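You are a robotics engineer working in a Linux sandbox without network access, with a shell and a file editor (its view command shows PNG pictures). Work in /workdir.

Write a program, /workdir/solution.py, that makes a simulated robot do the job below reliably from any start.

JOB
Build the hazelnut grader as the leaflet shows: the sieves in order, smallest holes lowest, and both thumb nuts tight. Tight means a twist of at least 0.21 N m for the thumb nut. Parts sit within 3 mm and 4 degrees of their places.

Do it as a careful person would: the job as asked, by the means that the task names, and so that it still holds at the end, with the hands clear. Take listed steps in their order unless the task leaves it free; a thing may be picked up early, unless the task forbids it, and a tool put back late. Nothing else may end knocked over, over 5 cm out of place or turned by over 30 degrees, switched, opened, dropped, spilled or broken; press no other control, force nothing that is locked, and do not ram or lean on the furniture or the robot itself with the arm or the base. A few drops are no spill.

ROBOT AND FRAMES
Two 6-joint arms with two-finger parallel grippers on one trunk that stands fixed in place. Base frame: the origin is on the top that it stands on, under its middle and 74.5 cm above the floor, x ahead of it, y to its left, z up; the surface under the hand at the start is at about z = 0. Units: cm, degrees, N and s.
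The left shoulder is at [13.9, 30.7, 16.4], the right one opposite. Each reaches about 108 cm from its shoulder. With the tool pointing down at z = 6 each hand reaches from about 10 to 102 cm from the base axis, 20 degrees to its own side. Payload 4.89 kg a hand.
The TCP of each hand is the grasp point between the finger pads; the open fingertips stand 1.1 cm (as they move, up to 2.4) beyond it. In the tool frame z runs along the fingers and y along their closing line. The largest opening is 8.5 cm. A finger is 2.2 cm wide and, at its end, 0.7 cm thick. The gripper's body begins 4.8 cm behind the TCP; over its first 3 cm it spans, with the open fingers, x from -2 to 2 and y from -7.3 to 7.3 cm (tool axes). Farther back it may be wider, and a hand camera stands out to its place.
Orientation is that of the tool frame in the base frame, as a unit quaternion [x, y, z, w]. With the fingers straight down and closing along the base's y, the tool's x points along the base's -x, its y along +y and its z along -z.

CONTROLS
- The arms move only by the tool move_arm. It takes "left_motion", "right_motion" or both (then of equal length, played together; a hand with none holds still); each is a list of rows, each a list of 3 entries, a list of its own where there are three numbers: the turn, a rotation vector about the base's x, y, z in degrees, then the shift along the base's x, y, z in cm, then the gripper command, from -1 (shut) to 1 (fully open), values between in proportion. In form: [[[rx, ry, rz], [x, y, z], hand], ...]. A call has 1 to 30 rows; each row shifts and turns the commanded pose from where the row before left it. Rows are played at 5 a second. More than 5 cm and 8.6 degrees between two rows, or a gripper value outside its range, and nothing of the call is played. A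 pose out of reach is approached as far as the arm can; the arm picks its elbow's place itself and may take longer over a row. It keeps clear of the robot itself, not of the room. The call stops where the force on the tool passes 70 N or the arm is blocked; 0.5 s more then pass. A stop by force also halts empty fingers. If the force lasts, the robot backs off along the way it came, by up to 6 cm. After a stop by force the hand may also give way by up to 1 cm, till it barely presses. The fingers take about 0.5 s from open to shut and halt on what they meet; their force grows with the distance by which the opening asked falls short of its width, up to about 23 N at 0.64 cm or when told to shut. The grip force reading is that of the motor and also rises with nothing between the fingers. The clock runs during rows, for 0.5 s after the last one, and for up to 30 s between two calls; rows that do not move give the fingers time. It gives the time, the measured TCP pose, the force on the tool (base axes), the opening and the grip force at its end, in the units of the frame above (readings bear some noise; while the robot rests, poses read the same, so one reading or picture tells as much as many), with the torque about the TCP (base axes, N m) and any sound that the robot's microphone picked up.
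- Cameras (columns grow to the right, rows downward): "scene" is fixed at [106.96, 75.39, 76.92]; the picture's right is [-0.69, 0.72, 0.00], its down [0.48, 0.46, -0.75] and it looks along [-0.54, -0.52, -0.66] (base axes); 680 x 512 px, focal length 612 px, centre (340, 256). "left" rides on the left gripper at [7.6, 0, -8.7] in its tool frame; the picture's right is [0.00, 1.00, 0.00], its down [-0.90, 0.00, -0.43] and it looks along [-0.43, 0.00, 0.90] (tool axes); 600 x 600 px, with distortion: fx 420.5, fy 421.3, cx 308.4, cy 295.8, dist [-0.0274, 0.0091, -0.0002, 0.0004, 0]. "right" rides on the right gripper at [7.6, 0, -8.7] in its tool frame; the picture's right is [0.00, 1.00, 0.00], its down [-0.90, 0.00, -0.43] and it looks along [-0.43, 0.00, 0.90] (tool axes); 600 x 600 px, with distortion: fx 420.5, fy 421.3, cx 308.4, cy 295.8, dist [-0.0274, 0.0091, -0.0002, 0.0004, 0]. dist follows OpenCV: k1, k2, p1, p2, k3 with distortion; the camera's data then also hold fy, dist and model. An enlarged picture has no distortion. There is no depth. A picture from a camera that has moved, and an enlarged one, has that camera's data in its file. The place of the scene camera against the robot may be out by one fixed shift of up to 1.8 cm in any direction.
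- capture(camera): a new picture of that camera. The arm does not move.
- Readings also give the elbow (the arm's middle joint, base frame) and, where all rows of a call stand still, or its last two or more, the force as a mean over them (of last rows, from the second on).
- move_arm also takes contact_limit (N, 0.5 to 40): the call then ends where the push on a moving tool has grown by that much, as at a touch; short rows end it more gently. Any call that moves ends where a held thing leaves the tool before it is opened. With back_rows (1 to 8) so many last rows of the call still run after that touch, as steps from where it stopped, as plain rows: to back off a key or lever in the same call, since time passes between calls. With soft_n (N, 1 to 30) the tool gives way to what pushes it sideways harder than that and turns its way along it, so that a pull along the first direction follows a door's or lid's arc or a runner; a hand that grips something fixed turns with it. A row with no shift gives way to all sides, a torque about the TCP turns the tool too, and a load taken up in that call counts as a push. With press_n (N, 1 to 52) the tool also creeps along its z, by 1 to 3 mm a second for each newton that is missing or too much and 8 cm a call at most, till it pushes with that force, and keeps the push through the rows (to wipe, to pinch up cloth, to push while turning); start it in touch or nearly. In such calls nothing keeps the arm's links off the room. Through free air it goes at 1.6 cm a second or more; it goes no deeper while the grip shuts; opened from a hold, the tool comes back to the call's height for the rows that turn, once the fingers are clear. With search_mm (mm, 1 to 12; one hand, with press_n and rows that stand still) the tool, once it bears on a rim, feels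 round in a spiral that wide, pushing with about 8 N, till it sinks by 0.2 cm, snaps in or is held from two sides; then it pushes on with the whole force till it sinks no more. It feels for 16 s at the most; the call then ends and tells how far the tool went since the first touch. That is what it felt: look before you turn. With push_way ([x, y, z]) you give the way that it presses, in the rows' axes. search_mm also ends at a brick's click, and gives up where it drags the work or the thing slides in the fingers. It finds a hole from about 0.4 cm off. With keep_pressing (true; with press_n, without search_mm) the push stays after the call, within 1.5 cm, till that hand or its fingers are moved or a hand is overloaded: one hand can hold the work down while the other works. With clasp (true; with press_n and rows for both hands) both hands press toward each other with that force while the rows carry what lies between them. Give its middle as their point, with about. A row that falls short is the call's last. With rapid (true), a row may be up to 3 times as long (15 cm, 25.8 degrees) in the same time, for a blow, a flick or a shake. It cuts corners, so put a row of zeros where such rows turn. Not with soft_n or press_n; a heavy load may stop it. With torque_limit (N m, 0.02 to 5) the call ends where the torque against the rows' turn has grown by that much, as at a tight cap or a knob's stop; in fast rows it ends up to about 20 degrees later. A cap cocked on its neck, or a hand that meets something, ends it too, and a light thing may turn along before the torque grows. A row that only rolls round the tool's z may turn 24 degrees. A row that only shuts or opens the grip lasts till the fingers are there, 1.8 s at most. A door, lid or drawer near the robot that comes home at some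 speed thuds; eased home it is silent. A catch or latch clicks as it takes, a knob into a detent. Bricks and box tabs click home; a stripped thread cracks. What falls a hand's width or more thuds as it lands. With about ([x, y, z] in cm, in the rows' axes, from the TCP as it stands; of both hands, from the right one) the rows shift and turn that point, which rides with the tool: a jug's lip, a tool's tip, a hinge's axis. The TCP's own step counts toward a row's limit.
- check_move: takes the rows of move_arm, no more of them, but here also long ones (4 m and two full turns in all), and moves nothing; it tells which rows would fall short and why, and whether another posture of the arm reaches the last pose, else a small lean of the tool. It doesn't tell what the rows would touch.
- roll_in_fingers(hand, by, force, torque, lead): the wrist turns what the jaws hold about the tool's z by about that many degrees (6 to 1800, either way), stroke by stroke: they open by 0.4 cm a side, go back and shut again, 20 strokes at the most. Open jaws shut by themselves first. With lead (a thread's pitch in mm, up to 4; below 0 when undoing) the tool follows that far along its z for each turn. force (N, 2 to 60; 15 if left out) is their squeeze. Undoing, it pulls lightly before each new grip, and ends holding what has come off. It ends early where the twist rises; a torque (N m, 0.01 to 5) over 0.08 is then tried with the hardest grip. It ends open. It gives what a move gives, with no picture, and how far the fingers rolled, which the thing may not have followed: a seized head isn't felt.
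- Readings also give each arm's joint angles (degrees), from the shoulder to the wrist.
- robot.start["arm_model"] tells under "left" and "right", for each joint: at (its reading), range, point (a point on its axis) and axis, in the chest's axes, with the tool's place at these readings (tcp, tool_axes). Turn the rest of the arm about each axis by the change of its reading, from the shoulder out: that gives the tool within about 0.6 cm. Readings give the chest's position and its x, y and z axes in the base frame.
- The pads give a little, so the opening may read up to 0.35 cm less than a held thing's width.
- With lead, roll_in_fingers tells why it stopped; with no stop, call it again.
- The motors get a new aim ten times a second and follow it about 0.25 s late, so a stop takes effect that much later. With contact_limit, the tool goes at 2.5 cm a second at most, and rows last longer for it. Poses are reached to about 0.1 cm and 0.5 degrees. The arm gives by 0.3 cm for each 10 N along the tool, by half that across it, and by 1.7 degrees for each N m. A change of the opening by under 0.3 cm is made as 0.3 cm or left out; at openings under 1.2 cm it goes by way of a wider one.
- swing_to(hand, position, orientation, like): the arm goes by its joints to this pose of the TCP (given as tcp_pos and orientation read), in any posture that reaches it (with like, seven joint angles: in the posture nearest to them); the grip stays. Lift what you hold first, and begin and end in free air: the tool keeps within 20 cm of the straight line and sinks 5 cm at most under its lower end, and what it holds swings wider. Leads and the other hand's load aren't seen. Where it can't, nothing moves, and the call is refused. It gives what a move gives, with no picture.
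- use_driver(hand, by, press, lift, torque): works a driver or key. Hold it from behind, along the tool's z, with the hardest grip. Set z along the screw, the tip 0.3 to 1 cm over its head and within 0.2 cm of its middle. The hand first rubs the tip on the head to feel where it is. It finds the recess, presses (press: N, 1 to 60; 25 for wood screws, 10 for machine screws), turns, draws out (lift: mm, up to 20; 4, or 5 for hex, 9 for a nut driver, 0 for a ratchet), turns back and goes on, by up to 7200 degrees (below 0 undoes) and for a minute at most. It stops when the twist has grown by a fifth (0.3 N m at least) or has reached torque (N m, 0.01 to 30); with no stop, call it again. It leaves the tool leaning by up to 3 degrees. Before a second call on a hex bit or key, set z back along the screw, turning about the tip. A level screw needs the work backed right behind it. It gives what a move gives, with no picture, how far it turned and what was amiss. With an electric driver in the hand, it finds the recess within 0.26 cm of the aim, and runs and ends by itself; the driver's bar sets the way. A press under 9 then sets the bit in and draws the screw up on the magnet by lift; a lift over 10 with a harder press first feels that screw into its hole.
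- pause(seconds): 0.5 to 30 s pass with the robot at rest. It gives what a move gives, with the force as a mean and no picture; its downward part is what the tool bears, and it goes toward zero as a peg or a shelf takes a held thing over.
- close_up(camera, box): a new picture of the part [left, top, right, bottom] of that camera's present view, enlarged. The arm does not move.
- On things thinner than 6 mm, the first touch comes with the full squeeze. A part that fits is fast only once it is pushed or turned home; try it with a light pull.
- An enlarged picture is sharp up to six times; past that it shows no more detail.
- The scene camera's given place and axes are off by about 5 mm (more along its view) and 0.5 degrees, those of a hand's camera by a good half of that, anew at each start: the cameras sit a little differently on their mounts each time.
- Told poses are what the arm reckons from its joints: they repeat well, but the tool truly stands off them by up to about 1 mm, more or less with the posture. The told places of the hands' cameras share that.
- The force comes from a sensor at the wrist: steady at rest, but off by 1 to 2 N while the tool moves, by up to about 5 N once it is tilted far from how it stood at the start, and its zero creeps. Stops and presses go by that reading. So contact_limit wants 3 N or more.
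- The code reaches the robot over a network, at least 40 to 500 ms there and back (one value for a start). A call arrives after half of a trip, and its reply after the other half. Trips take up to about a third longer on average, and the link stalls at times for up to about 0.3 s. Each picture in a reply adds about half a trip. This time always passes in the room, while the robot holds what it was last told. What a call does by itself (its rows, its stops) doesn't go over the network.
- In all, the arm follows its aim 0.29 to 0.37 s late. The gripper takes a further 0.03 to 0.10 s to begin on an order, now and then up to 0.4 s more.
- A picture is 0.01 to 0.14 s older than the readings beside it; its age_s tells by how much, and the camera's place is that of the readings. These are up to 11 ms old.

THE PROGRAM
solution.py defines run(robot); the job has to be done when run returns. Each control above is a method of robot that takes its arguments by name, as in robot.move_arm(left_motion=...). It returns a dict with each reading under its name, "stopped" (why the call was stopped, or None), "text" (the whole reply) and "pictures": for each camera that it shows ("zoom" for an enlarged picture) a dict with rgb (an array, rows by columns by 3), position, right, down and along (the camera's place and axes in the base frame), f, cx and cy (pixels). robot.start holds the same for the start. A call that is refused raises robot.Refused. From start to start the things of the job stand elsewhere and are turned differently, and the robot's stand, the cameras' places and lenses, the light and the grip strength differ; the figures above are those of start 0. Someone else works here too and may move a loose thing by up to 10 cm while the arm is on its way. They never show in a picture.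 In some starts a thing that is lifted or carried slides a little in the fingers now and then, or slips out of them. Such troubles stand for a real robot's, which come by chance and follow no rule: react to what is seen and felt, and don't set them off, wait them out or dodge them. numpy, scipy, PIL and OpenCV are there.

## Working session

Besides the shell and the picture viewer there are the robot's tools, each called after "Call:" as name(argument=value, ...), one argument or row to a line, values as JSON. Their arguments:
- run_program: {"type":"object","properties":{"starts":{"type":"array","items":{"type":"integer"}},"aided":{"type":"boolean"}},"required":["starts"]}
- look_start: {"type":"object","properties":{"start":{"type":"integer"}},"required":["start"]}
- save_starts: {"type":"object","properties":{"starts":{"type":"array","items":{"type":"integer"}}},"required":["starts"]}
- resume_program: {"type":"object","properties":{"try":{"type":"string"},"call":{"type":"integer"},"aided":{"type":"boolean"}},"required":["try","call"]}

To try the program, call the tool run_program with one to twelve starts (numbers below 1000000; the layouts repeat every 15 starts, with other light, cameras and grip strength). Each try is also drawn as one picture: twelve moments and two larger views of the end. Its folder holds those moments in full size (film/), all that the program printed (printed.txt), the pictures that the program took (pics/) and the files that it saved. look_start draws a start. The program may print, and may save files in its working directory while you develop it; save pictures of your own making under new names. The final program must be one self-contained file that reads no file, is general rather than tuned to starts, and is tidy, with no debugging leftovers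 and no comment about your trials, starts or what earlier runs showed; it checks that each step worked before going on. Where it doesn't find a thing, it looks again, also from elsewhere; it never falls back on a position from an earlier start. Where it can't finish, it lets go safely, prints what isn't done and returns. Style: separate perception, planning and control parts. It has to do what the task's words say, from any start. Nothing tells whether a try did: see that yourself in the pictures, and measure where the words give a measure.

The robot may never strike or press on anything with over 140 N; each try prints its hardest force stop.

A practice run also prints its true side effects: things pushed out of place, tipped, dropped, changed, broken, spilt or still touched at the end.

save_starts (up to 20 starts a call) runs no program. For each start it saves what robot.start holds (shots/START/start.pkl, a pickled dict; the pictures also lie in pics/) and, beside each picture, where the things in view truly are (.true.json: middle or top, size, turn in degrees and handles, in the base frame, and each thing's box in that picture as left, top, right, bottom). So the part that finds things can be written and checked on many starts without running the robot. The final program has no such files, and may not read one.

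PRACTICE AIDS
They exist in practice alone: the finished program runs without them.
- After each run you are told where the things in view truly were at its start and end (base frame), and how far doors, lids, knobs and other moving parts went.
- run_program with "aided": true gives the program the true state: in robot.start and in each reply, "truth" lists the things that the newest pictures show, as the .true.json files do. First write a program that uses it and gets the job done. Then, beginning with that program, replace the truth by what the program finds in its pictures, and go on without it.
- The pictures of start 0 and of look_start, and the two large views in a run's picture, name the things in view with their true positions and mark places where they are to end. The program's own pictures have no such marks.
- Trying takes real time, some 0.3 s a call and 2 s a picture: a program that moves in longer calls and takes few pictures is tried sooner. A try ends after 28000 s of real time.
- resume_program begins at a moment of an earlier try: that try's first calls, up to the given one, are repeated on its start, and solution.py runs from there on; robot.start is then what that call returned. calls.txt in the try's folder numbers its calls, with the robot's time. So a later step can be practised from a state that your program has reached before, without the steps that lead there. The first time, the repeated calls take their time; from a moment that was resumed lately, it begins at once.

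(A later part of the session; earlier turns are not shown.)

```bash
cd /workdir; cat src/c_planning.py
```

```text
# ======================================================================================
# Planning: the order of the build, grips, viewpoints and paths
# ======================================================================================

SHOULDERS = {"left": np.array([6.0, 42.0]), "right": np.array([6.0, -42.0])}  # the arms' first axes
TRANSIT_HEIGHT = 33.0  # at this height of the TCP every load clears the posts
SURVEY_HEIGHT = 38.0
PARKING = {"left": (42.0, 56.0, SURVEY_HEIGHT), "right": (42.0, -30.0, SURVEY_HEIGHT)}
STATIONS = [(44, 46), (44, -16), (44, 15), (50, 66), (50, -38), (54, 30), (54, 0), (37, 32), (37, -2)]
YAW_LIMIT = 100.0
STEREO_STEP = 4.5  # how far the hand steps to either side for two views of a small thing


@dataclass(frozen=True)
class Step:
    """One part of the leaflet, with the height of its top once it is in place."""
    kind: Kind
    top: float
    post: int = 0  # the end of the stand's x axis that it goes on; 0 for the middle

    @property
    def entry(self):
        """How far above its place the part first meets what takes it."""
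        return self.kind.spigot or POST_TIP - self.top + self.kind.height

    def seat(self, stand):
        return upright(at_height(stand, 0.0)[:3, 3] + self.post * POST_OFFSET * stand[:3, 0] + self.top * Z,
                       yaw_of(stand))


def leaflet_steps():
    steps, top = [], RING_TOP
    for kind in [PAN] + [SIEVE] * SIEVE_COUNT + [LID]:
        top += kind.height - kind.spigot
        steps.append(Step(kind, top))
    top += BAR.height
    steps.append(Step(BAR, top))
    for kind in (BUFFER, WASHER, NUT):
        top += kind.height
        steps += [Step(kind, top, -1), Step(kind, top, 1)]
    return steps


def tool_yaw(tool):
    return yaw_of(tool @ pose(np.zeros(3), DOWN))


def open_width(kind):
    """The opening with which the fingers come down around a part."""
    return kind.grip_width + 1.8


def columns(stand, stack_top, parts):
    """What stands on the bench, as upright cylinders: rows of x, y, radius and top."""
    rows = [(*transform(stand, offset * X)[:2], radius, top) for offset, radius, top in
            [(-POST_OFFSET, POST_RADIUS, POST_TIP), (POST_OFFSET, POST_RADIUS, POST_TIP), (0, 5.0, stack_top)]]
    for part in parts:
        offsets, radius = (np.linspace(-8.1, 8.1, 10), 1.4) if part.kind is BAR else ([0.0], part.kind.radius)
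        rows += [(*transform(part.frame, offset * X)[:2], radius, part.frame[2, 3]) for offset in offsets]
    return np.array(rows)


def hand_spheres(side, tool, opening):
    """Spheres that cover the fingers, the hand, its camera and the wrist: rows of x, y, z and radius."""
    tip, inner = fingertip(opening), opening / 2
    finger = [(0.6, inner + 0.45, tip - 0.5, 0.55), (-0.6, inner + 0.45, tip - 0.5, 0.55),
              (0, inner + 0.6, tip - 1.6, 1.2), (0, inner + 1.0, tip - 4.0, 1.8), (0, 3.2 + inner / 2, -5.5, 2.6)]
    spheres = np.array([(x, sign * y, z, radius) for x, y, z, radius in finger for sign in (-1, 1)]
                       + [(0, 0, -9, 4.8), (0, 0, -14, 4.8), (0, 0, -19, 4.8), (8.3, 0, -10.3, 3.4), (-4, 0, -9, 3.6)])
    spheres[:, :3] = transform(tool, spheres[:, :3])
    wrist = transform(tool, -24.2 * Z)
    reach = wrist[:2] - SHOULDERS[side]
    outward = np.sign(SHOULDERS[side][1])
    bearing = np.degrees(np.arctan2(reach[1], reach[0]) + outward * np.arcsin(min(1.0, 13.3 / np.linalg.norm(reach))))
    links = [(*(wrist - back * heading(bearing) + aside * heading(bearing + 90 * outward)), 5.5)
             for back, aside in ((0, 0), (5, 0), (10, 0), (10, 6), (10, 12.7))]
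    return np.vstack([spheres, links])


def clearance(side, tool, opening, obstacles):
    """How far the hand stays from the obstacles and from the leaflet, which leans back behind the work."""
    spheres = hand_spheres(side, tool, opening)
    beside = np.linalg.norm(spheres[:, None, :2] - obstacles[:, :2], axis=2) - obstacles[:, 2]
    above = spheres[:, None, 2] - obstacles[:, 3]
    gaps = np.hypot(np.maximum(beside, 0), np.maximum(above, 0)).min(axis=1)
    before_leaflet = np.maximum(0.94 * (spheres[:, 0] - 29.0) + 0.35 * spheres[:, 2], spheres[:, 1] - 10.0)
    return float(np.min(np.minimum(gaps, before_leaflet) - spheres[:, 3]))


def grip_choices(part):
    """Tool poses, in a part's frame, that hold it: pan and sieves by the wall, the others by the middle."""
    kind = part.kind
    lift = (fingertip(kind.grip_width) - kind.grip_depth) * Z
    if kind in (PAN, SIEVE):
        return [tool_down(4.8 * heading(bearing) + lift, bearing + quarter)
                for bearing in range(0, 360, 10) for quarter in (-90, 90)]
    return [tool_down(lift, yaw) for yaw in range(0, 360, 180 if kind in (BAR, WASHER) else 15)]


def seat_yaws(part, seat):
    """The yaws that a part may have in its place; sieves keep their labels in one line."""
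    if part.kind is SIEVE:
        return [yaw_of(part.frame) + wrapped(yaw_of(seat) - yaw_of(part.frame), 60.0)]
    return yaw_of(seat) + np.arange(0, 360, 180 if part.kind is BAR else 15)


def merit(side, tool, kind, obstacles):
    """Room around the hand counts first, a straight wrist second."""
    yaw = abs(tool_yaw(tool))
    if yaw > YAW_LIMIT:
        return -np.inf
    return min(clearance(side, tool, open_width(kind), obstacles), 1.5) - 0.002 * yaw


def plan_grip(side, part, seat, obstacles):
    """The grip on a part and its yaw in its place that leave most room at both ends; None without room."""
    options = []
    for grip in grip_choices(part):
        taking = merit(side, part.frame @ grip, part.kind, obstacles)
        if taking > -0.3:
            placing, yaw = max((merit(side, upright(seat[:3, 3], yaw) @ grip, part.kind, obstacles[:2]), yaw)
                               for yaw in seat_yaws(part, seat))
            options.append((min(taking, placing) + 0.3 * max(taking, placing), placing, yaw, grip))
    _, placing, yaw, grip = max(options, key=lambda option: option[0], default=(0, -np.inf, 0, None))
    return (grip, yaw) if placing > -0.3 else None


def raised_clear(side, tools, opening, obstacles):
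    """Some tool poses, raised together until the hand has room at each."""
    while min(clearance(side, tool, opening, obstacles) for tool in tools) < 1.0 and tools[0][2, 3] < TRANSIT_HEIGHT:
        tools = [shifted(tool, Z) for tool in tools]
    return tools


def stereo_poses(tool):
    return [shifted(tool, aside * tool[:3, 1]) for aside in (-STEREO_STEP, STEREO_STEP)]


def calibration_poses(place):
    """Views of one thing from two heights and with the hand rolled both ways."""
    return [tool_down((place[0] + ahead, place[1], height), yaw) for ahead, height, yaw in
            ((8, TRANSIT_HEIGHT, 90), (0, 12, 90), (0, 12, 0), (0, 12, -90), (8, TRANSIT_HEIGHT, -90))]


def route(start, end, height=TRANSIT_HEIGHT):
    """Waypoints that go straight up, across above the posts and straight down."""
    if plan_distance(start, end) < 1.0 and abs(tool_yaw(start) - tool_yaw(end)) < 5:
        return [end]
    return [at_height(start, max(height, start[2, 3])), at_height(end, max(height, end[2, 3])), end]


def motion_rows(start, end, pace):
    """Turns and shifts of equal size between two poses. The yaw never goes round by the back."""
    yaws = tool_yaw(start), tool_yaw(end)
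    leans = [turn(-yaw * Z) @ frame[:3, :3] for yaw, frame in zip(yaws, (start, end))]
    spin, lean, shift = yaws[1] - yaws[0], turn_vector(leans[1] @ leans[0].T), end[:3, 3] - start[:3, 3]
    if np.hypot(spin, np.linalg.norm(lean)) < 0.4:  # finer than the arm follows
        spin, lean = 0.0, np.zeros(3)
    count = int(np.ceil(max(np.linalg.norm(shift) / pace, (abs(spin) + np.linalg.norm(lean)) / 8.0)))
    axes = [turn((yaws[0] + share * spin) * Z) @ turn(share * lean) @ leans[0] for share in np.linspace(0, 1, count + 1)]
    return [(turn_vector(after @ before.T), shift / count) for before, after in zip(axes, axes[1:])]
```

```bash
cd /workdir; cat src/d_control.py
```

```text
# ======================================================================================
# Control: the arms, and the build with its checks
# ======================================================================================

STILL = (np.zeros(3), np.zeros(3))
TOUCH = 4.0  # the force that ends a careful move
ATTEMPTS = 6


class Setback(Exception):
    """A step went wrong in a way that another attempt may mend."""


class Arm:
    """One arm with its gripper and its camera."""

    def __init__(self, robot, side):
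        self.robot, self.side = robot, side
        self.note(robot.start)
        self.lens = robot.start["pictures"][side]
        self.told_mount = self.mount = inverse(self.tool) @ told_frame(self.lens)
        self.asked_opening = FULL_OPENING
        self.load = None  # the part that is held, with its frame in the tool's

    def note(self, reply):
        self.tool = pose(reply[f"{self.side}_tcp_pos"], Rotation.from_quat(reply[f"{self.side}_orientation"]).as_matrix())
        self.opening = reply[f"{self.side}_grip_width"]
        self.force = np.array(reply[f"{self.side}_wrist_force"])
        return reply

    def play(self, rows, **options):
        """Plays rows of turn and shift; tells why the arm stopped early, if it did."""
        hand = float(np.clip(2 * self.asked_opening / FULL_OPENING - 1, -1, 1))
        rows = [[spin.tolist(), shift.tolist(), hand] for spin, shift in rows]
        for first in range(0, len(rows), 30):
            reply = self.note(self.robot.move_arm(**{f"{self.side}_motion": rows[first:first + 30]}, **options))
            self.check_load()
            if reply["stopped"]:
                return reply["stopped"]
        return None

    def check_load(self):
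        if self.load and self.opening < 0.5 * self.load.kind.grip_width:
            name, self.load = self.load.kind.name, None
            raise Setback(f"the {name} slipped out of the fingers")

    def move(self, *waypoints, pace=4.0):
        """Goes through some poses in free air and comes to rest at the last."""
        rows = []
        for start, end in zip((self.tool, *waypoints), waypoints):
            leg = motion_rows(start, end, pace)
            rows += leg + [STILL] * bool(leg)
        stopped = self.play(rows + [STILL] * 2)
        if stopped or np.linalg.norm(self.tool[:3, 3] - waypoints[-1][:3, 3]) > 0.6:
            raise Setback(f"the {self.side} arm fell short: {stopped or 'out of reach'}")

    def travel(self, target):
        self.move(*route(self.tool, target), pace=3.0 if self.load else 4.5)

    def feel(self, target, pace=0.15, limit=TOUCH):
        """Goes slowly toward a pose; tells whether a touch ended the move."""
        return bool(self.play(motion_rows(self.tool, target, pace) + [STILL], contact_limit=limit))

    def rise(self, height=TRANSIT_HEIGHT):
        if self.tool[2, 3] < height - 0.5:
            self.move(at_height(self.tool, height), pace=3.0)

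    def grip(self, opening):
        if opening != self.asked_opening:
            self.asked_opening = opening
            self.play([STILL] * 3)

    def release(self):
        kind, self.load = self.load.kind, None
        self.grip(open_width(kind))

    def holding_at(self, frame):
        """The tool pose that brings the load to a pose."""
        return frame @ inverse(self.load.frame)

    def look(self, points=None, margin=0.0):
        """A picture of the whole view, or an enlarged one of some points and a margin (cm) around them."""
        if points is None:
            return self.view(self.robot.capture(camera=self.side)["pictures"][self.side])
        return self.look_into(Camera(self.lens, self.tool @ self.mount).box_around(np.atleast_2d(points), margin))

    def look_into(self, box):
        return self.view(self.robot.close_up(camera=self.side, box=box)["pictures"]["zoom"])

    def look_at(self, kind, frame, margin):
        return self.look(transform(frame, kind.hull()), margin)

    def look_past_load(self, points=None, margin=0.0):
        view = self.look(points, margin)
        if self.load:
            view.cover(transform(view.tool @ self.load.frame, 1.03 * self.load.kind.hull()))
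        return view

    def view(self, picture):
        return View(picture, told_frame(picture) @ inverse(self.told_mount), self.mount, self.opening)


class Builder:
    """Keeps track of the kit and takes it through the leaflet's steps."""

    def __init__(self, robot):
        self.arms = {side: Arm(robot, side) for side in SHOULDERS}
        self.stand = None
        self.loose = []
        self.done, self.to_do = [], leaflet_steps()

    # ---------------------------------------------------------------- the state of the build

    @property
    def stack_top(self):
        return max((step.top for step in self.done if step.kind.spigot), default=0.0)

    def obstacles(self, but=None):
        return columns(self.stand, self.stack_top, [part for part in self.loose if part is not but])

    def missing(self, kind):
        return sum(step.kind is kind for step in self.to_do) - sum(part.kind is kind for part in self.loose)

    def arm_for(self, place):
        """The arm on a place's side of the stand; the other one makes way."""
        border = 0.0 if self.stand is None else self.stand[1, 3] - 4.0
        arm = self.arms["left" if place[1] > border else "right"]
        self.park_other(arm)
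        return arm

    def park_other(self, arm):
        other = self.arms["right" if arm.side == "left" else "left"]
        parking = tool_down(PARKING[other.side])
        if plan_distance(other.tool, parking) > 16.0:
            other.travel(parking)

    # ---------------------------------------------------------------- looking

    def stations(self, near=None):
        """Takes a camera to one place above the bench after another, from the one nearest to a y."""
        for place in STATIONS if near is None else sorted(STATIONS[:3], key=lambda at: abs(at[1] - near)) + STATIONS[3:]:
            arm = self.arm_for(place)
            arm.rise()
            arm.grip(FULL_OPENING)
            arm.travel(tool_down((*place, SURVEY_HEIGHT)))
            yield arm

    def find_stand(self):
        for arm in self.stations(near=np.mean(STATIONS, axis=0)[1]):
            view = arm.look()
            for guess in spot(view, STAND, 3):
                fit = fit_level([view], STAND, guess, 0.8, 0.8)
                if fit.support > CLEARLY_SEEN and fit.in_view > 0.6:
                    self.stand = at_height(fit.frame, BENCH)
                    return
        raise Setback("the stand is nowhere to be seen")

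    def survey(self, kinds):
        """Finds anew all the loose parts of some kinds."""
        self.loose = [part for part in self.loose if part.kind not in kinds]
        for arm in self.stations():
            boxes = ([[left, top, left + 240, top + 240] for top in (170, 0) for left in (0, 180, 360)]
                     if kinds[0].small else [[0, 0, 600, 600]])
            for box in boxes:
                self.examine(arm, arm.look_into(box), kinds)
                if all(self.missing(kind) <= 0 for kind in kinds):
                    return
        raise Setback("not found: " + ", ".join(kind.name for kind in kinds if self.missing(kind) > 0))

    def examine(self, arm, view, kinds):
        """Takes a close look at each thing in a view that may be a part not yet known."""
        guesses = [(fit.support, kind, fit.frame) for kind in kinds if self.missing(kind) > 0
                   for fit in likely_parts(view, kind)]
        for _, kind, guess in sorted(guesses, key=lambda entry: -entry[0]):
            known = [(part.frame, min(part.kind.radius, kind.radius)) for part in self.loose] + [(self.stand, 4.0)]
            if abs(guess[1, 3] - arm.tool[1, 3]) < 20 and all(plan_distance(guess, frame) > apart for frame, apart in known):
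                part = identify(arm.look_at(kind, guess, 1.0 if kind.small else 2.0), kinds, guess)
                if part:
                    self.loose.append(part)

    def calibration_sieve(self, arm):
        """The pose of a sieve over which an arm has room to roll its hand."""
        for looker in self.stations(near=SHOULDERS[arm.side][1]):
            roomy = [fit for fit in likely_parts(looker.look(), SIEVE) if fit.support > CLEARLY_SEEN
                     and min(clearance(arm.side, tool, FULL_OPENING, self.obstacles())
                             for tool in calibration_poses(fit.frame[:3, 3])) > 3.0]
            if roomy:
                return max(roomy, key=lambda fit: fit.support).frame
        raise Setback("no sieve lies free")

    def calibrate(self, arm):
        """Finds how a camera sits on its hand, from several views of one sieve."""
        arm.mount, sightings = arm.told_mount, []
        sieve = self.calibration_sieve(arm)
        self.park_other(arm)
        for tool in calibration_poses(sieve[:3, 3]):
            if max(tool[2, 3], arm.tool[2, 3]) > TRANSIT_HEIGHT - 1:
                arm.travel(tool)
            else:
                arm.move(tool)
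            view = arm.look_at(SIEVE, sieve, 1.3)
            fit = fit_level([view], SIEVE, sieve, 1.3, 1.0)
            if fit.support < CLEARLY_SEEN:
                raise Setback("a sieve is no longer where it was")
            sightings.append((view.frame, transform(inverse(view.frame), fit.frame[:3, 3])))
        correction, worst = camera_correction(sightings, MAT + SIEVE.height)
        if worst > 4.0:
            raise Setback("the views of a sieve disagree")
        arm.mount = arm.told_mount @ correction

    def stereo(self, arm, tool, point, margin):
        """Two enlarged views of a point, from either side of a tool pose."""
        views = []
        for each in raised_clear(arm.side, stereo_poses(tool), arm.opening, self.obstacles()):
            if views:
                arm.move(each)
            else:
                arm.travel(each)
            views.append(arm.look_past_load(point, margin))
        return views

    def find_post(self, arm, post, yaw):
        """The middle of a post's tip."""
        covered_to = max([POST_SHOULDER] + [step.top for step in self.done if step.kind is BAR or step.post == post])
        guess = upright(transform(self.stand, (post * POST_OFFSET, 0, POST_TIP)))
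        views = self.stereo(arm, tool_down(guess[:3, 3] + 6.5 * Z, yaw), guess[:3, 3] - 0.8 * Z, 2.0)
        fit = locate(views, lambda eye: post_outline(eye, covered_to), guess, (0.6, 0.6, 0.2, 0, 0, 0), 0.05,
                     (1, 1, 0.3, 0, 0, 0))
        if fit.support < SEEN:
            raise Setback("a post can't be made out")
        return fit.frame[:3, 3]

    def find_nest(self, arm, step, tool):
        """The place of the next part in the stack: on the stand's axis, as near as the rim below lets it."""
        arm.travel(pose(at_height(self.stand, TRANSIT_HEIGHT)[:3, 3] - 5.0 * tool[:3, 0], tool[:3, :3]))
        view = arm.look_past_load()
        stacked = replace(STAND, outline=lambda eye: stand_outline(eye, self.stack_top))
        stand = fit_level([view], stacked, self.stand, 0.8, 0.2, 3.0)
        if stand.support < SEEN:
            raise Setback("the stand is no longer where it was")
        self.stand = at_height(stand.frame, BENCH)
        place = step.seat(self.stand)[:3, 3]
        if not self.done:
            return place
        rim = fit_level([view], self.done[-1].kind, self.done[-1].seat(self.stand), 0.4, 0.3)
        if rim.support < SEEN:
            raise Setback("the top of the stack can't be made out")
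        stray = (rim.frame[:3, 3] - place) * [1, 1, 0]
        return place + stray * max(0.0, 1 - 0.06 / max(np.linalg.norm(stray), 1e-6))

    def find_seat(self, arm, step, yaw):
        """The pose that the load is to have, as its own arm's camera sees the stand."""
        tool = arm.holding_at(upright(step.seat(self.stand)[:3, 3], yaw))
        if step.kind.spigot:
            return upright(self.find_nest(arm, step, tool), yaw)
        if step.post:
            return upright(self.find_post(arm, step.post, tool_yaw(tool)) + (step.top - POST_TIP) * Z, yaw)
        first, second = (self.find_post(arm, post, tool_yaw(tool)) for post in (-1, 1))
        if abs(np.linalg.norm(second - first) - 2 * POST_OFFSET) > 0.2:
            raise Setback("the posts can't be made out")
        self.stand = upright((first + second) / 2 * [1, 1, 0], np.degrees(np.arctan2(*(second - first)[1::-1])))
        return upright(step.seat(self.stand)[:3, 3], yaw + wrapped(yaw_of(self.stand) - yaw, 180.0))

    def measure(self, arm, part, grip):
        """Looks at a part from just above it and corrects its pose."""
        kind = part.kind
        hover = shifted(part.frame @ grip, (5.0 if kind.small else 9.0) * Z)
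        if kind.small:
            views = self.stereo(arm, hover, part.frame[:3, 3], 2.2)
        else:
            arm.travel(hover)
            views = [arm.look_at(kind, part.frame, 1.0)]
        fit = fit_level(views, kind, part.frame, 0.9 if kind.small else 1.2, 1.0)
        if fit.support < SEEN:
            raise Setback(f"the {kind.name} is no longer where it was")
        part.frame = rest_direction(views, fit.frame) if kind is WASHER else fit.frame

    def see_load(self, arm):
        """Corrects the pose of the part in the fingers; gives it in the base frame."""
        load = arm.load
        fit = fit_held(arm.look_at(load.kind, arm.tool @ load.frame, 0.9), load.kind, load.frame)
        if fit.support < SEEN:
            raise Setback(f"the {load.kind.name} can't be made out in the fingers")
        load.frame = fit.frame
        return arm.tool @ load.frame

    # ---------------------------------------------------------------- handling

    def next_part(self, kind):
        """The loose part to take next: of the sieves the one with the smallest holes."""
        if self.missing(kind) > 0:
            self.survey(next(group for group in GROUPS if kind in group))
        return min((part for part in self.loose if part.kind is kind), key=lambda part: (part.holes, -part.support))

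    def choose_grip(self, arm, part, step):
        plan = plan_grip(arm.side, part, step.seat(self.stand), self.obstacles(but=part))
        if plan is None:
            raise Setback(f"there is no room for the fingers at the {part.kind.name}")
        return plan

    def take(self, arm, part, step):
        """Grips a part; gives the yaw that it is to have in its place."""
        kind = part.kind
        arm.rise()
        arm.grip(open_width(kind))
        grip, yaw = self.choose_grip(arm, part, step)
        self.measure(arm, part, grip)
        if kind.small:
            grip, yaw = self.choose_grip(arm, part, step)
        tool = part.frame @ grip
        arm.move(at_height(tool, arm.tool[2, 3]), shifted(tool, (kind.grip_depth + 1.8) * Z))
        arm.move(shifted(tool, (kind.grip_depth + 0.6) * Z), pace=0.6)
        if arm.feel(tool, 0.3) and arm.tool[2, 3] - tool[2, 3] > 0.3:
            raise Setback(f"the fingers met something at the {kind.name}")
        arm.grip(0.0)
        if not -0.45 < arm.opening - kind.grip_width < 0.25 or arm.opening < 0.5 * kind.grip_width:
            raise Setback(f"the fingers missed the {kind.name}")
        held = inverse(arm.tool) @ part.frame
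        held[1, 3] = inverse(grip)[1, 3]
        arm.load = Part(kind, held)
        self.loose.remove(part)
        arm.move(shifted(arm.tool, 2.0 * Z), pace=0.6)
        self.see_load(arm)
        return yaw

    def bring_over(self, arm, step, seat):
        """Brings the load to just above where it enters its place."""
        above = arm.holding_at(shifted(seat, (step.entry + 1.6) * Z))
        arm.move(at_height(above, max(arm.tool[2, 3], above[2, 3])), above, pace=3.0)
        self.see_load(arm)
        for gap in (0.9, 0.35):
            arm.move(arm.holding_at(shifted(seat, (step.entry + gap) * Z)), pace=0.4)

    def set_down(self, arm, step, yaw):
        """Lowers the load into its place and lets go; gives that place."""
        overhang = max(0.0, step.kind.grip_depth - step.kind.height)
        for _ in range(3):
            seat = self.find_seat(arm, step, yaw)
            self.bring_over(arm, step, seat)
            arm.feel(arm.holding_at(shifted(seat, (overhang - 0.5) * Z)))
            force = arm.force
            reached = self.see_load(arm)
            print("   down", np.round(reached[:3, 3] - seat[:3, 3], 2), round(tilt_of(reached), 1), force)
            if reached[2, 3] - seat[2, 3] < overhang + 0.3 and (step.kind.small or tilt_of(reached) < 2.5):
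                arm.release()
                return seat
            arm.move(shifted(arm.tool, (step.entry + 1.0) * Z), pace=0.4)
        raise Setback(f"the {step.kind.name} won't go into its place")

    def inspect(self, arm, step, seat):
        arm.move(shifted(arm.tool, (5.0 if step.kind.small else 9.0) * Z), pace=2.0)
        fit = fit_askew([arm.look_at(step.kind, seat, 1.0)], step.kind, seat)
        print("   placed", np.round(fit.frame[:3, 3] - seat[:3, 3], 2), round(tilt_of(fit.frame), 1), round(fit.support, 2))

    def install(self, step):
        part = self.next_part(step.kind)
        arm = self.arm_for(part.frame[:3, 3])
        yaw = self.take(arm, part, step)
        self.inspect(arm, step, self.set_down(arm, step, yaw))

    def retry(self, action):
        for attempt in range(ATTEMPTS):
            try:
                return action()
            except Setback as setback:
                print(f"Setback: {setback}.")
                if attempt == ATTEMPTS - 1 or any(arm.load for arm in self.arms.values()):
                    raise
                for arm in self.arms.values():
                    arm.grip(max(arm.asked_opening, arm.opening + 1.0) if arm.asked_opening == 0 else arm.asked_opening)
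                    arm.rise()
                self.loose = []

    def prepare(self):
        for arm in self.arms.values():
            arm.rise(SURVEY_HEIGHT)
        self.retry(self.find_stand)
        for arm in self.arms.values():
            self.retry(lambda: self.calibrate(arm))

    def advance(self):
        self.retry(lambda: self.install(self.to_do[0]))
        self.done.append(self.to_do.pop(0))


def run(robot):
    builder = Builder(robot)
    builder.prepare()
    while builder.to_do:
        builder.advance()
```

```bash
cd /workdir; cat dev/build.py dev/wrap.py dev/replay.py dev/fits.py dev/ed.py dev/h.py dev/tune.py dev/t7.py dev/mont.py
```

```text
# usage: build.py [final] [stop=N] [state=path] [hook=file]
import sys,glob
src=''.join(open(f).read() for f in sorted(glob.glob('/workdir/src/[a-e]_*.py')))
a=dict(x.split('=') if '=' in x else (x,1) for x in sys.argv[1:])
if 'final' not in a:
    src+=open('/workdir/dev/wrap.py').read()
    if 'stop' in a: src+=f"DEV['stop_after']={a['stop']}\n"
    if 'state' in a: src+=f"DEV['state']={open(a['state'],'rb').read()!r}\n"
    if 'hook' in a: src+=open(a['hook']).read()+"\nDEV['hook']=hook\n"
compile(src,'solution.py','exec'); open('/workdir/solution.py','w').write(src); print(len(src.splitlines()),'lines')


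# ---- dev wrapper ----
import pickle as _pk, os as _os, time as _tm, traceback as _tb, sys as _sys
DEV = dict(stop_after=None, state=None, hook=None)
class _Rec:
    def __init__(s, r):
        s._r = r; s.Refused = r.Refused; s.start = r.start; s.log = [('start', {}, s._strip(r.start))]; s.t = r.start.get('t'); s.truth = r.start.get('truth')
    def _strip(s, rep):
        d = dict(rep); d['pictures'] = {k: {**v, 'rgb': cv2.imencode('.png', v['rgb'])[1]} for k, v in rep.get('pictures', {}).items() if k != 'scene'}
        return d
    def __getattr__(s, name):
        def f(**k):
            rep = getattr(s._r, name)(**k); s.log.append((name, k, s._strip(rep))); s.t = rep.get('t', s.t)
            if rep.get('stopped') and 'as much as was asked' not in rep['stopped']: print('   stop', len(s.log) - 1, name, rep['stopped'][:150])
            return rep
        return f
    def save(s): _pk.dump(s.log, open('rec.pkl', 'wb'))
def _state(b):
    P = lambda p: p and (p.kind.name, p.frame, p.support, p.holes)
    return dict(stand=b.stand, loose=[P(p) for p in b.loose], done=len(b.done),
                arms={k: (a.told_mount, a.mount, a.asked_opening, P(a.load), {**a.lens, 'rgb': np.zeros((600, 600, 0))}, a.tool, a.opening) for k, a in b.arms.items()})
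def _restore(robot, st):
    K = {k.name: k for g in GROUPS for k in g}; P = lambda p: p and Part(K[p[0]], *p[1:])
    robot.start = dict(robot.start); robot.start['pictures'] = {k: v[4] for k, v in st['arms'].items()}
    if 'left_tcp_pos' not in robot.start: robot.start.update({k: v for k, v in robot.pause(seconds=.5).items() if k != 'pictures'})
    b = Builder(robot); b.stand = st['stand']; b.loose = [P(p) for p in st['loose']]
    for _ in range(st['done']): b.done.append(b.to_do.pop(0))
    for k, v in st['arms'].items():
        a = b.arms[k]; a.told_mount, a.mount, a.asked_opening = v[:3]; a.load = P(v[3])
    return b
def _mark(b, rec, name):
    _pk.dump(_state(b), open(f'state_{name}.pkl', 'wb')); print(f'== {name} call {len(rec.log) - 1} t {rec.t}')
def run(robot):
    rec = _Rec(robot); b = None
    try:
        if DEV['state']:
            b = _restore(rec, _pk.loads(DEV['state'])); rec.log[0] = ('start', {'state': DEV['state']}, rec._strip(rec.start))
        else:
            b = Builder(rec); b.prepare(); _mark(b, rec, 0)
        if DEV['hook']: DEV['hook'](b, rec)
        else:
            while b.to_do and len(b.done) != DEV['stop_after']:
                b.advance(); _mark(b, rec, len(b.done))
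            if not b.to_do: b.finish(); _mark(b, rec, 'end')
    except BaseException:
        print(_tb.format_exc()[-900:])
        if b: _mark(b, rec, 'x')
    finally:
        rec.save()
# replay.py run [first last]: replays a recorded try through the current code; lists and draws the fits made in a range of calls
import sys,pickle,glob,time,os
import numpy as np, cv2
os.chdir('/workdir/tmp'); sys.path.insert(0,'/workdir/dev')
import h as H
S=H.S
exec(open('/workdir/dev/wrap.py').read(),S.__dict__)
def unpack(rep):
    d=dict(rep); d['pictures']={k:{**v,'rgb':cv2.imdecode(v['rgb'],1)} if v['rgb'].ndim<3 else v for k,v in rep['pictures'].items()}; return d
def load(run): return pickle.load(open(glob.glob(f'/workdir/runs/{int(run):03d}_*')[0]+'/rec.pkl','rb'))
def state(run,name): return pickle.load(open(glob.glob(f'/workdir/runs/{int(run):03d}_*')[0]+f'/state_{name}.pkl','rb'))
def getview(run,i,name=0,log=None):
    log=log or load(run); st=state(run,name); nm,k,rep=log[i]; side=k['camera']; pic=list(unpack(rep)['pictures'].values())[0]
    w=next(r[side+'_grip_width'] for _,_,r in log[i::-1] if side+'_grip_width' in r)
    return S.View(pic,S.told_frame(pic)@S.inverse(st['arms'][side][0]),st['arms'][side][1],w)
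def truth(log,i,*names): return [(t['name'],t['centre'],t['yaw'],t['tilt'],t['foot_top_z']) for t in log[i][2].get('truth',[]) if any(n in t['name'] for n in names)]
if __name__=='__main__':
    log=load(sys.argv[1]); a,b=int(sys.argv[2]),int(sys.argv[3])
    for i in range(a,min(b+1,len(log))):
        nm,k,r=log[i]; side=k.get('camera') or k.get('hand') or ('left' if 'left_motion' in k else 'right')
        if 't' in r and side+'_tcp_pos' in r:
            T=H.readpose(r,side)
            print(i,nm[:5],side[0],r['t'],r[side+'_tcp_pos'],'yaw %.1f tilt %.1f'%(S.tool_yaw(T),S.tilt_of(T)),'w',r[side+'_grip_width'],'F',r[side+'_wrist_force'],'T',r[side+'_torque'],(r['stopped'] or '')[:60],*([truth(log,i,*sys.argv[4:])] if sys.argv[4:] else []))
        else: print(i,nm,side[0],k.get('box',''),*([truth(log,i,*sys.argv[4:])] if sys.argv[4:] else []))
# fits.py run [show calls...]: replays a try through the current code, listing the top-level fits
from replay import *
run=sys.argv[1]; show=[int(a) for a in sys.argv[2:] if a.isdigit()]; quiet='q' in sys.argv
log=load(run)
class Fake:
    Refused=RuntimeError
    def __init__(s): s.i=0; s.start=unpack(log[0][2])
    def __getattr__(s,name):
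        def f(**k):
            s.i+=1
            if s.i>=len(log) or (show and quiet and s.i>max(show)+1): raise KeyboardInterrupt
            assert log[s.i][0]==name,(s.i,name,log[s.i][0]); return unpack(log[s.i][2])
        return f
fake=Fake(); depth=[0]; ims={}
def spy(name,outl):
    fn=getattr(S,name)
    def g(*a,**k):
        depth[0]+=1; t=time.time()
        try: r=fn(*a,**k)
        finally: depth[0]-=1
        if depth[0]==0 and r is not None:
            views=a[0] if isinstance(a[0],list) else [a[0]]; fr=views[0].tool@r.frame if name=='fit_held' else r.frame
            o=outl(a,r); nm=getattr(a[1],'name',getattr(getattr(r,'kind',0),'name',getattr(o,'__name__','')))
            extra=' d '+str((r.frame[:3,3]-a[2][:3,3]).round(2))
            if not quiet or fake.i in show: print(fake.i,name[:8],nm[:9],r.frame[:3,3].round(2),'y%.1f t%.1f s%.2f v%.2f'%(S.yaw_of(fr),S.tilt_of(fr),r.support,getattr(r,'in_view',1)),extra,'%.1fs'%(time.time()-t))
            if fake.i in show:
                for v in views: ims.setdefault((fake.i,id(v)),(v,[]))[1].append((o,fr))
        return r
    setattr(S,name,g)
spy('fit_askew',lambda a,r:a[1].outline); spy('locate',lambda a,r:a[1]); spy('fit_level',lambda a,r:a[1].outline); spy('fit_held',lambda a,r:a[1].outline); spy('identify',lambda a,r:r.kind.outline)
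lp=S.likely_parts
def lp2(v,k):
    depth[0]+=1; t=time.time(); r=lp(v,k); depth[0]-=1
    if r and not quiet: print(fake.i,'likely',k.name,[(*f.frame[:2,3].round().astype(int).tolist(),round(f.support,2)) for f in r],'%.1fs'%(time.time()-t))
    if fake.i in show: ims.setdefault((fake.i,id(v)),(v,[]))[1].extend((k.outline,f.frame) for f in r)
    return r
S.likely_parts=lp2
cc=S.camera_correction
def cc2(*a):
    r=cc(*a); print('calibration',r[0][:3,3],S.turn_vector(r[0][:3,:3]),round(r[1],2)); return r
S.camera_correction=cc2
S.DEV['state']=log[0][1].get('state'); S._Rec.save=lambda s:0; S._mark=lambda b,r,n:quiet or print('==',n)
S._tb=type('T',(),{'format_exc':staticmethod(lambda:repr(sys.exc_info()[1]))})
if quiet: S.print=lambda *a:0
S.run(fake)
if ims: H.sheet([H.draw(v,it) for v,it in ims.values()],min(4,len(ims)),'/workdir/tmp/m.png',480 if len(ims)>3 else None)
def edit(p,*pairs):
    p='/workdir/src/'+p; s=open(p).read()
    for a,b in pairs:
        assert a in s,(p,a[:60]); s=s.replace(a,b)
    open(p,'w').write(s)
def between(p,a,b,new):
    p='/workdir/src/'+p; s=open(p).read(); i=s.index(a); j=s.index(b,i) if b else len(s); open(p,'w').write(s[:i]+new+s[j:])
import sys,pickle,glob,json,time,os
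import numpy as np, cv2
src=''.join(open(f).read() for f in sorted(glob.glob('/workdir/src/[a-e]_*.py')))
open('/workdir/tmp/sol_mod.py','w').write(src); sys.path.insert(0,'/workdir/tmp')
from sol_mod import *
import sol_mod as S
np.set_printoptions(precision=3,suppress=True,linewidth=170)
def readpose(r,h): return pose(r[h+'_tcp_pos'],Rotation.from_quat(r[h+'_orientation']).as_matrix())
def mount0(start,h):
    d=pickle.load(open(f'/workdir/shots/{start}/start.pkl','rb')); return inverse(readpose(d,h))@told_frame(d['pictures'][h])
def xview(run,name,start,corr=np.zeros(6)):
    d=pickle.load(open(f'/workdir/runs/{run}/x_{name}.pkl','rb')); d['rgb']=cv2.imread(f'/workdir/runs/{run}/x_{name}.png')[...,::-1].copy()
    h=d['cam']; m=mount0(start,h); tool=told_frame(d)@inverse(m)
    return View(d,tool,m@pose(corr[:3],turn(np.degrees(corr[3:]))),d['read'][h+'_grip_width'])
def draw(view,items,path=None,mask=True):
    im=np.clip(view.image,0,255).astype(np.uint8).copy()
    if mask:
        cs,_=cv2.findContours(view.free,cv2.RETR_LIST,cv2.CHAIN_APPROX_NONE); cv2.drawContours(im,cs,-1,(0,255,255),1)
    for outline,frame in items:
        pts,px,n=outline_in_view(view,outline,frame); ok=view.sees(px)
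        if not ok.any(): continue
        tol=max(1,.014*view.scale(pts.mean(0)))
        off,c,lw=nearest_edges(view,px,n,1.8*tol); c=c*(lw<.35*c)
        for p,o,k,s in zip(px,off,c,ok):
            if s: cv2.circle(im,tuple(np.round(p*16).astype(int)),16,(0,255,0) if abs(o)<tol and k>view.faint else (255,0,255),-1,cv2.LINE_AA,4)
    if path: cv2.imwrite(path,im[...,::-1])
    return im
def sheet(ims,cols,path,size=None):
    if size: ims=[cv2.resize(i,(size,size),interpolation=cv2.INTER_AREA) for i in ims]
    while len(ims)%cols: ims.append(np.zeros_like(ims[0]))
    cv2.imwrite(path,np.vstack([np.hstack(ims[i:i+cols]) for i in range(0,len(ims),cols)])[...,::-1])
def desc(f): return f"{f.frame[:3,3]} yaw {yaw_of(f.frame):.2f} tilt {tilt_of(f.frame):.2f} sup {f.support:.2f} vis {f.in_view:.2f}"
from h import *
def tune(views,fam,theta,frame,names,freez=True,wins=(.12,.06,.03,.02,.02),yaw=False,perview=False):
    """fam(theta,eye)-> list of (edge, mask)"""
    x=np.r_[frame[:3,3],yaw_of(frame),theta].astype(float); n=len(x)
    free=[0,1]+([2] if freez else [])+([3] if yaw else [])+list(range(4,n))
    def pts(x,v,masks=None):
        F=upright(x[:3],x[3]); es=fam(x[4:],transform(inverse(F),v.place))
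        masks=[m for e,m in es] if masks is None else masks
        e=np.concatenate([e[m] for (e,_),m in zip(es,masks)])
        P=transform(F,e[:,0]); px=v.project(P); al=v.project(P+.01*e[:,1]@F[:3,:3].T)-px; al/=np.linalg.norm(al,axis=1,keepdims=True)
        return px,al[:,::-1]*[1,-1],masks
    for w in wins:
        D=[]
        for v in views:
            px,nn,masks=pts(x,v); off,c,_=nearest_edges(v,px,nn,max(2,w*v.scale(x[:3]))); ok=v.sees(px)&(c>v.faint)
            D.append((v,masks,px+off[:,None]*nn,nn,ok*np.sqrt(c/(c+3*v.faint))))
        def f(y):
            z=x.copy(); z[free]=y
            return np.r_[np.concatenate([((pts(z,v,m)[0]-q)*nn).sum(1)*wt for v,m,q,nn,wt in D]),(z[4:]-theta)*3]
        o=least_squares(f,x[free],loss='cauchy',f_scale=1.); x[free]=o.x
    print(x[:4],dict(zip(names.split(),x[4:].round(3).tolist())),'res',np.median(abs(o.fun)).round(2))
    return x
ALL=lambda e:(e,np.ones(len(e),bool))
NEAR=lambda e,eye:(e,wall_in_view(e,eye))
FAR=lambda e,eye:(e,~wall_in_view(e,eye))
if __name__=='__main__':
    corr=np.load('../tmp/corr5.npy'); V=lambda s:[xview('006_start5',n,5,corr) for n in s.split()]
    tune(V('buf_0 buf_90'),lambda t,e:[FAR(circle(t[0],0,90),e),ALL(circle(t[1],t[3],40)),NEAR(circle(t[0],-t[2],90),e),ALL(flanks(t[0],-1,-.1,8,e))],[1,.45,1.1,0],upright((56.34,58.05,1.9)),'r hole h zhole')
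    tune(V('wash_0 wash_90'),lambda t,e:[ALL(circle(t[0],0,90)),ALL(circle(t[1],0,40)),NEAR(circle(t[0],-t[2],90),e),FAR(circle(t[1],-t[2],40),e)],[.8,.43,.2],upright((62.83,51.05,1.8)),'r hole h')
    tune(V('nut_0 nut_90'),lambda t,e:[FAR(circle(t[0],-t[1],144,flute=t[2]),e),NEAR(circle(t[0],-t[1],144,flute=t[2]),e),NEAR(circle(t[3],0,144,flute=t[2]),e),ALL(circle(t[4],0,48,flute=t[2])),NEAR(circle(t[0],-t[5],144,flute=t[2]),e)],[1.36,.08,.03,1.29,.43,1.33],upright((61.85,38.56,2.2)),'r zc flute rtop hole zfoot',yaw=True,wins=(.06,.04,.03,.02,.02))
    tune(V('lid0 lid1'),lambda t,e:[FAR(circle(t[0],-t[1],120),e),NEAR(circle(t[0],-t[2],120),e),FAR(circle(t[3],0,60),e),NEAR(circle(t[3],-t[4],60),e),ALL(flanks(t[3],-1.5,-.2,8,e))],[5,1.7,2.0,1.2,1.7],upright((37.8,33.5,3.4)),'R zdisc zfoot r zknobfoot')
    tune(V('post0 post1 post2 post3 post4'),lambda t,e:[ALL(circle(t[0],0,32)),FAR(circle(t[1],-t[2],32),e),ALL(flanks(t[1],-3.9,-.25,24,e)),ALL(flanks(t[3],-9,-4.2,24,e))],[.3,.4,.2,.62],upright((45.84,23.36,26.1)),'tip r zc R')
    tune(V('bar2 bar3 bar1'),lambda t,e:[ALL(np.concatenate([line((a*t[0],-.9,0),(a*t[0],.9,0),8) for a in(-1,1)]+[line((-9,a*t[1],0),(9,a*t[1],0),50) for a in(-1,1)])),ALL(circle(t[2],0,36,t[3])),ALL(circle(t[2],0,36,-t[3]))],[9.2,1.1,.5,7.8],upright((42.83,58.03,1.8)),'L W hole off',yaw=True)
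    # fingertip position
    for w in (8.5,4,2.8,1.6,0):
        v=V(f'fing{w}')[0]; op=pickle.load(open(f'../runs/006_start5/x_fing{w}.pkl','rb'))['read']['left_grip_width']
        out=[]
        for s in(-1,1):
            P=transform(v.tool,[(1.1,s*(op/2+y),fingertip(op)) for y in (.15,.3,.45)]); px=v.project(P)
            off,c=nearest_edges(v,px,np.tile([0.,1],(3,1)),14); out.append(off.round(1))
        q=v.project(transform(v.tool,[(1.1,0,2.3),(1.1,0,2.2),(1.0,0,2.3)]))
        print(op,fingertip(op),out,(q[1:]-q[0])[:,1])
    v=V('stand0')[0]; f=refine([v],stand_outline,upright((45.85,15.56,0),90),(1,1,1,0,0,5),.2)
    im=draw(v,[(stand_outline,f.frame)]); raw=np.clip(v.image,0,255).astype(np.uint8)
    sheet([cv2.resize(i[y:y+120,x:x+120],None,fx=4,fy=4) for i in (im,raw) for x,y in((100,200),(410,200))],4,'../tmp/m.png')
from replay import *
from tune import *
log=load(7); V=lambda *i:[getview(7,k,log=log) for k in i]
def sv(t,e):
    pl=circle(t[3],-t[4],120)
    return [ALL(circle(t[0],0,120)),ALL(circle(t[1],0,120)),NEAR(circle(t[0],-t[2],120),e),(pl,sight_radius(pl,e,0.)<4.6)]
for calls,p in 0*(((22,24,26,28,30,122),(37.87,47.02,3.7)),((32,34,36,38,40,157),(39.24,-27.19,3.7))):
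    tune(V(*calls),sv,[5,4.76,2.2,4.32,1.83],upright(p),'R r wall rp zp',wins=(.15,.08,.04,.03))
def st(t,e):
    return [ALL(rectangle(20,12,0,.4)*[[t[0]/20,t[1]/12,1],[1,1,1]]+[[0,0,t[2]],[0,0,0]]),ALL(circle(t[3],t[5],90)),ALL(circle(t[4],t[5],90))]+[ALL(flanks(t[6],3,21.9,30,e,c*t[7])) for c in(-1,1)]+[ALL(circle(.3,t[8],12,c*t[7])) for c in(-1,1)]
corr=np.load('/workdir/tmp/corr5.npy'); X_=lambda s:[xview('006_start5',n,5,corr) for n in s.split()]
tune(X_('stand0 stand1 stand2 ring0 ring1 ring2'),st,[19.85,12.65,1.7,5.42,4.7,2.35,.65,7.8,26.1],upright((45.85,15.56,0),90),'L W z ro ri zr pr off tip',freez=False,yaw=True,wins=(.25,.15,.08,.05))
tune(V(5,51),st,[19.85,12.65,1.7,5.42,4.7,2.35,.65,7.8,26.1],upright((46.04,15.46,0),89.6),'L W z ro ri zr pr off tip',freez=False,yaw=True,wins=(.25,.15,.08,.05)) if 0 else 0
ims=[]
for i in (53,163,167,172+1):
    pass
def so(e): return [circle(4.985,0,120),circle(4.75,0,120),near_side(circle(4.985,-2.2,120),e),seen_through(circle(4.315,-1.87,120),e,4.7)]
for i,y in ((163,-4.88),(167,-4.88),(182,-4.88),(90,4.85),(128,-4.8),(132,-4.8)):
    v=V(i)[0]; g=v.tool@pose((0,y,1),DOWN); f=locate([v],so,g,(.3,.1,.3,0,0,0),.1,(.5,.5,.5,3,5,0),v.tool[:3,:3]); h=inverse(v.tool)@f.frame
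    print(i,h[:3,3],turn_vector(h[:3,:3]@DOWN),f.support)
    if i in(163,90,128): ims.append(draw(v,[(so,f.frame)]))
sheet(ims,3,'/workdir/tmp/m.png')
import sys,glob
from PIL import Image, ImageDraw
# usage: mont.py out cols size files...
out,cols,size=sys.argv[1],int(sys.argv[2]),int(sys.argv[3]); fs=sys.argv[4:]
rows=(len(fs)+cols-1)//cols
im=Image.new('RGB',(size*cols,size*rows))
for i,f in enumerate(fs):
    a=Image.open(f).convert('RGB'); s=size/max(a.size); a=a.resize((int(a.width*s),int(a.height*s)),Image.LANCZOS)
    ImageDraw.Draw(a).text((3,3),'/'.join(f.split('/')[-2:]),fill=(255,0,255))
    im.paste(a,(size*(i%cols),size*(i//cols)))
im.save(out)
```

```bash
cd /workdir; python dev/replay.py 8 296 345 | cut -c1-200; ls runs runs/008_start1 | head -40
```

```text
296 move_ l 630.3 [52.39, 22.96, 32.6] yaw 87.0 tilt 0.3 w 2.21 F [0.1, 0.3, -1.0] T [-0.07, 0.0, 0.01] 
297 close_up l [354, 232, 474, 352]
298 move_ l 632.5 [43.38, 23.25, 32.58] yaw 87.0 tilt 0.3 w 2.21 F [1.0, 0.4, -0.7] T [-0.06, 0.13, -0.01] 
299 close_up l [142, 234, 262, 354]
300 move_ l 635.4 [47.41, 15.35, 30.39] yaw 87.1 tilt 0.5 w 2.21 F [0.4, 0.6, -1.4] T [-0.09, 0.02, 0.01] 
301 close_up l [0, 0, 600, 600]
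302 move_ l 637.8 [47.43, 15.35, 29.66] yaw 87.1 tilt 0.5 w 2.21 F [0.0, 0.0, -1.2] T [-0.03, -0.01, 0.0] 
303 move_ l 639.6 [47.47, 15.3, 29.14] yaw 87.1 tilt 0.5 w 2.21 F [0.4, 0.8, -0.4] T [-0.15, 0.04, 0.01] 
304 move_ l 646.6 [47.49, 15.29, 24.78] yaw 87.1 tilt 0.5 w 2.21 F [-0.1, 0.9, 0.7] T [-0.03, -0.04, 0.05] stopped in row 30 (left hand): the force on the tool changed
305 close_up l [0, 0, 600, 600]
306 move_ l 648.8 [47.49, 15.28, 24.78] yaw 87.1 tilt 0.5 w 4.03 F [0.0, 0.6, -0.1] T [-0.1, -0.03, 0.01] 
307 move_ l 651.1 [47.47, 15.27, 33.76] yaw 87.1 tilt 0.5 w 4.03 F [0.6, 0.4, -0.4] T [-0.08, 0.07, 0.0] 
308 close_up l [107, 33, 503, 429]
309 move_ l 654.0 [47.47, 15.27, 33.76] yaw 87.1 tilt 0.5 w 8.51 F [0.6, 0.5, -0.4] T [-0.09, 0.08, 0.0] 
310 move_ l 657.6 [43.9, 45.94, 38.03] yaw 0.1 tilt 0.4 w 8.51 F [0.4, 0.0, 0.1] T [-0.01, 0.02, 0.02] 
311 close_up l [0, 170, 240, 410]
312 close_up l [131, 264, 251, 384]
313 close_up l [180, 170, 420, 410]
314 close_up l [252, 273, 372, 393]
315 close_up l [288, 273, 408, 393]
316 close_up l [187, 265, 307, 385]
317 close_up l [350, 224, 470, 344]
318 close_up l [344, 268, 464, 388]
319 move_ l 665.7 [43.9, 45.94, 38.03] yaw 0.1 tilt 0.4 w 3.81 F [0.5, -0.4, -0.1] T [0.03, 0.04, 0.02] 
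320 move_ l 669.3 [56.61, 53.57, 8.45] yaw 1.9 tilt 0.5 w 3.81 F [0.0, 0.4, 0.3] T [-0.07, -0.02, 0.02] 
321 close_up l [355, 238, 475, 358]
322 move_ l 671.5 [56.22, 62.56, 8.4] yaw 2.5 tilt 0.3 w 3.81 F [0.3, 0.3, -0.3] T [-0.06, 0.02, 0.01] 
323 close_up l [135, 240, 255, 360]
324 move_ l 674.7 [56.42, 57.83, 6.16] yaw 2.5 tilt 0.3 w 3.81 F [0.2, 0.2, 0.5] T [-0.04, 0.0, 0.02] 
325 move_ l 676.7 [56.35, 57.96, 4.97] yaw 2.5 tilt 0.3 w 3.81 F [0.4, 0.2, 0.1] T [-0.05, 0.04, 0.02] 
326 move_ l 678.7 [56.38, 57.98, 3.52] yaw 2.5 tilt 0.3 w 3.81 F [0.5, 0.1, 0.1] T [-0.03, 0.04, 0.02] 
327 move_ l 680.3 [56.38, 57.98, 3.54] yaw 2.5 tilt 0.3 w 1.52 F [0.5, 0.1, 0.7] T [-0.03, 0.02, 0.02] 
328 move_ l 682.1 [56.38, 57.95, 3.44] yaw 2.5 tilt 0.3 w 2.53 F [0.5, 0.0, 0.1] T [-0.01, 0.04, 0.02] 
329 move_ l 685.5 [56.42, 57.93, 33.09] yaw 2.5 tilt 0.3 w 2.53 F [0.6, 0.5, -0.5] T [-0.1, 0.06, -0.01] 
330 move_ l 687.2 [56.42, 57.93, 33.08] yaw 2.5 tilt 0.3 w 8.48 F [0.6, 0.5, -0.5] T [-0.11, 0.07, 0.0] 
331 move_ l 689.4 [43.98, 46.0, 38.02] yaw -0.1 tilt 0.0 w 8.51 F [1.0, 0.5, -0.2] T [-0.08, 0.12, 0.01] 
332 close_up l [0, 170, 240, 410]
333 close_up l [130, 263, 250, 383]
334 close_up l [180, 170, 420, 410]
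335 close_up l [251, 271, 371, 391]
336 close_up l [287, 271, 407, 391]
337 close_up l [186, 263, 306, 383]
338 close_up l [348, 221, 468, 341]
339 close_up l [360, 170, 600, 410]
340 close_up l [0, 0, 240, 240]
341 close_up l [180, 0, 420, 240]
342 close_up l [360, 0, 600, 240]
343 move_ r 698.7 [41.99, -30.07, 37.98] yaw -0.1 tilt 0.1 w 8.48 F [-0.7, 1.0, 0.3] T [-0.13, -0.1, 0.02] 
344 move_ r 700.9 [43.94, -15.99, 38.07] yaw -0.1 tilt 0.1 w 8.48 F [-0.4, 0.2, 0.5] T [-0.04, -0.08, 0.02] 
345 close_up r [0, 170, 240, 410]
runs:
002_start1
003_start1
004_start13
005_start2
006_start5
007_start0
008_start1

runs/008_start1:
calls.txt
film
film.png
pics
printed.txt
rec.pkl
solution.py
state_0.pkl
state_1.pkl
state_10.pkl
state_2.pkl
state_3.pkl
state_4.pkl
state_5.pkl
state_6.pkl
state_7.pkl
state_8.pkl
state_9.pkl
state_x.pkl
```

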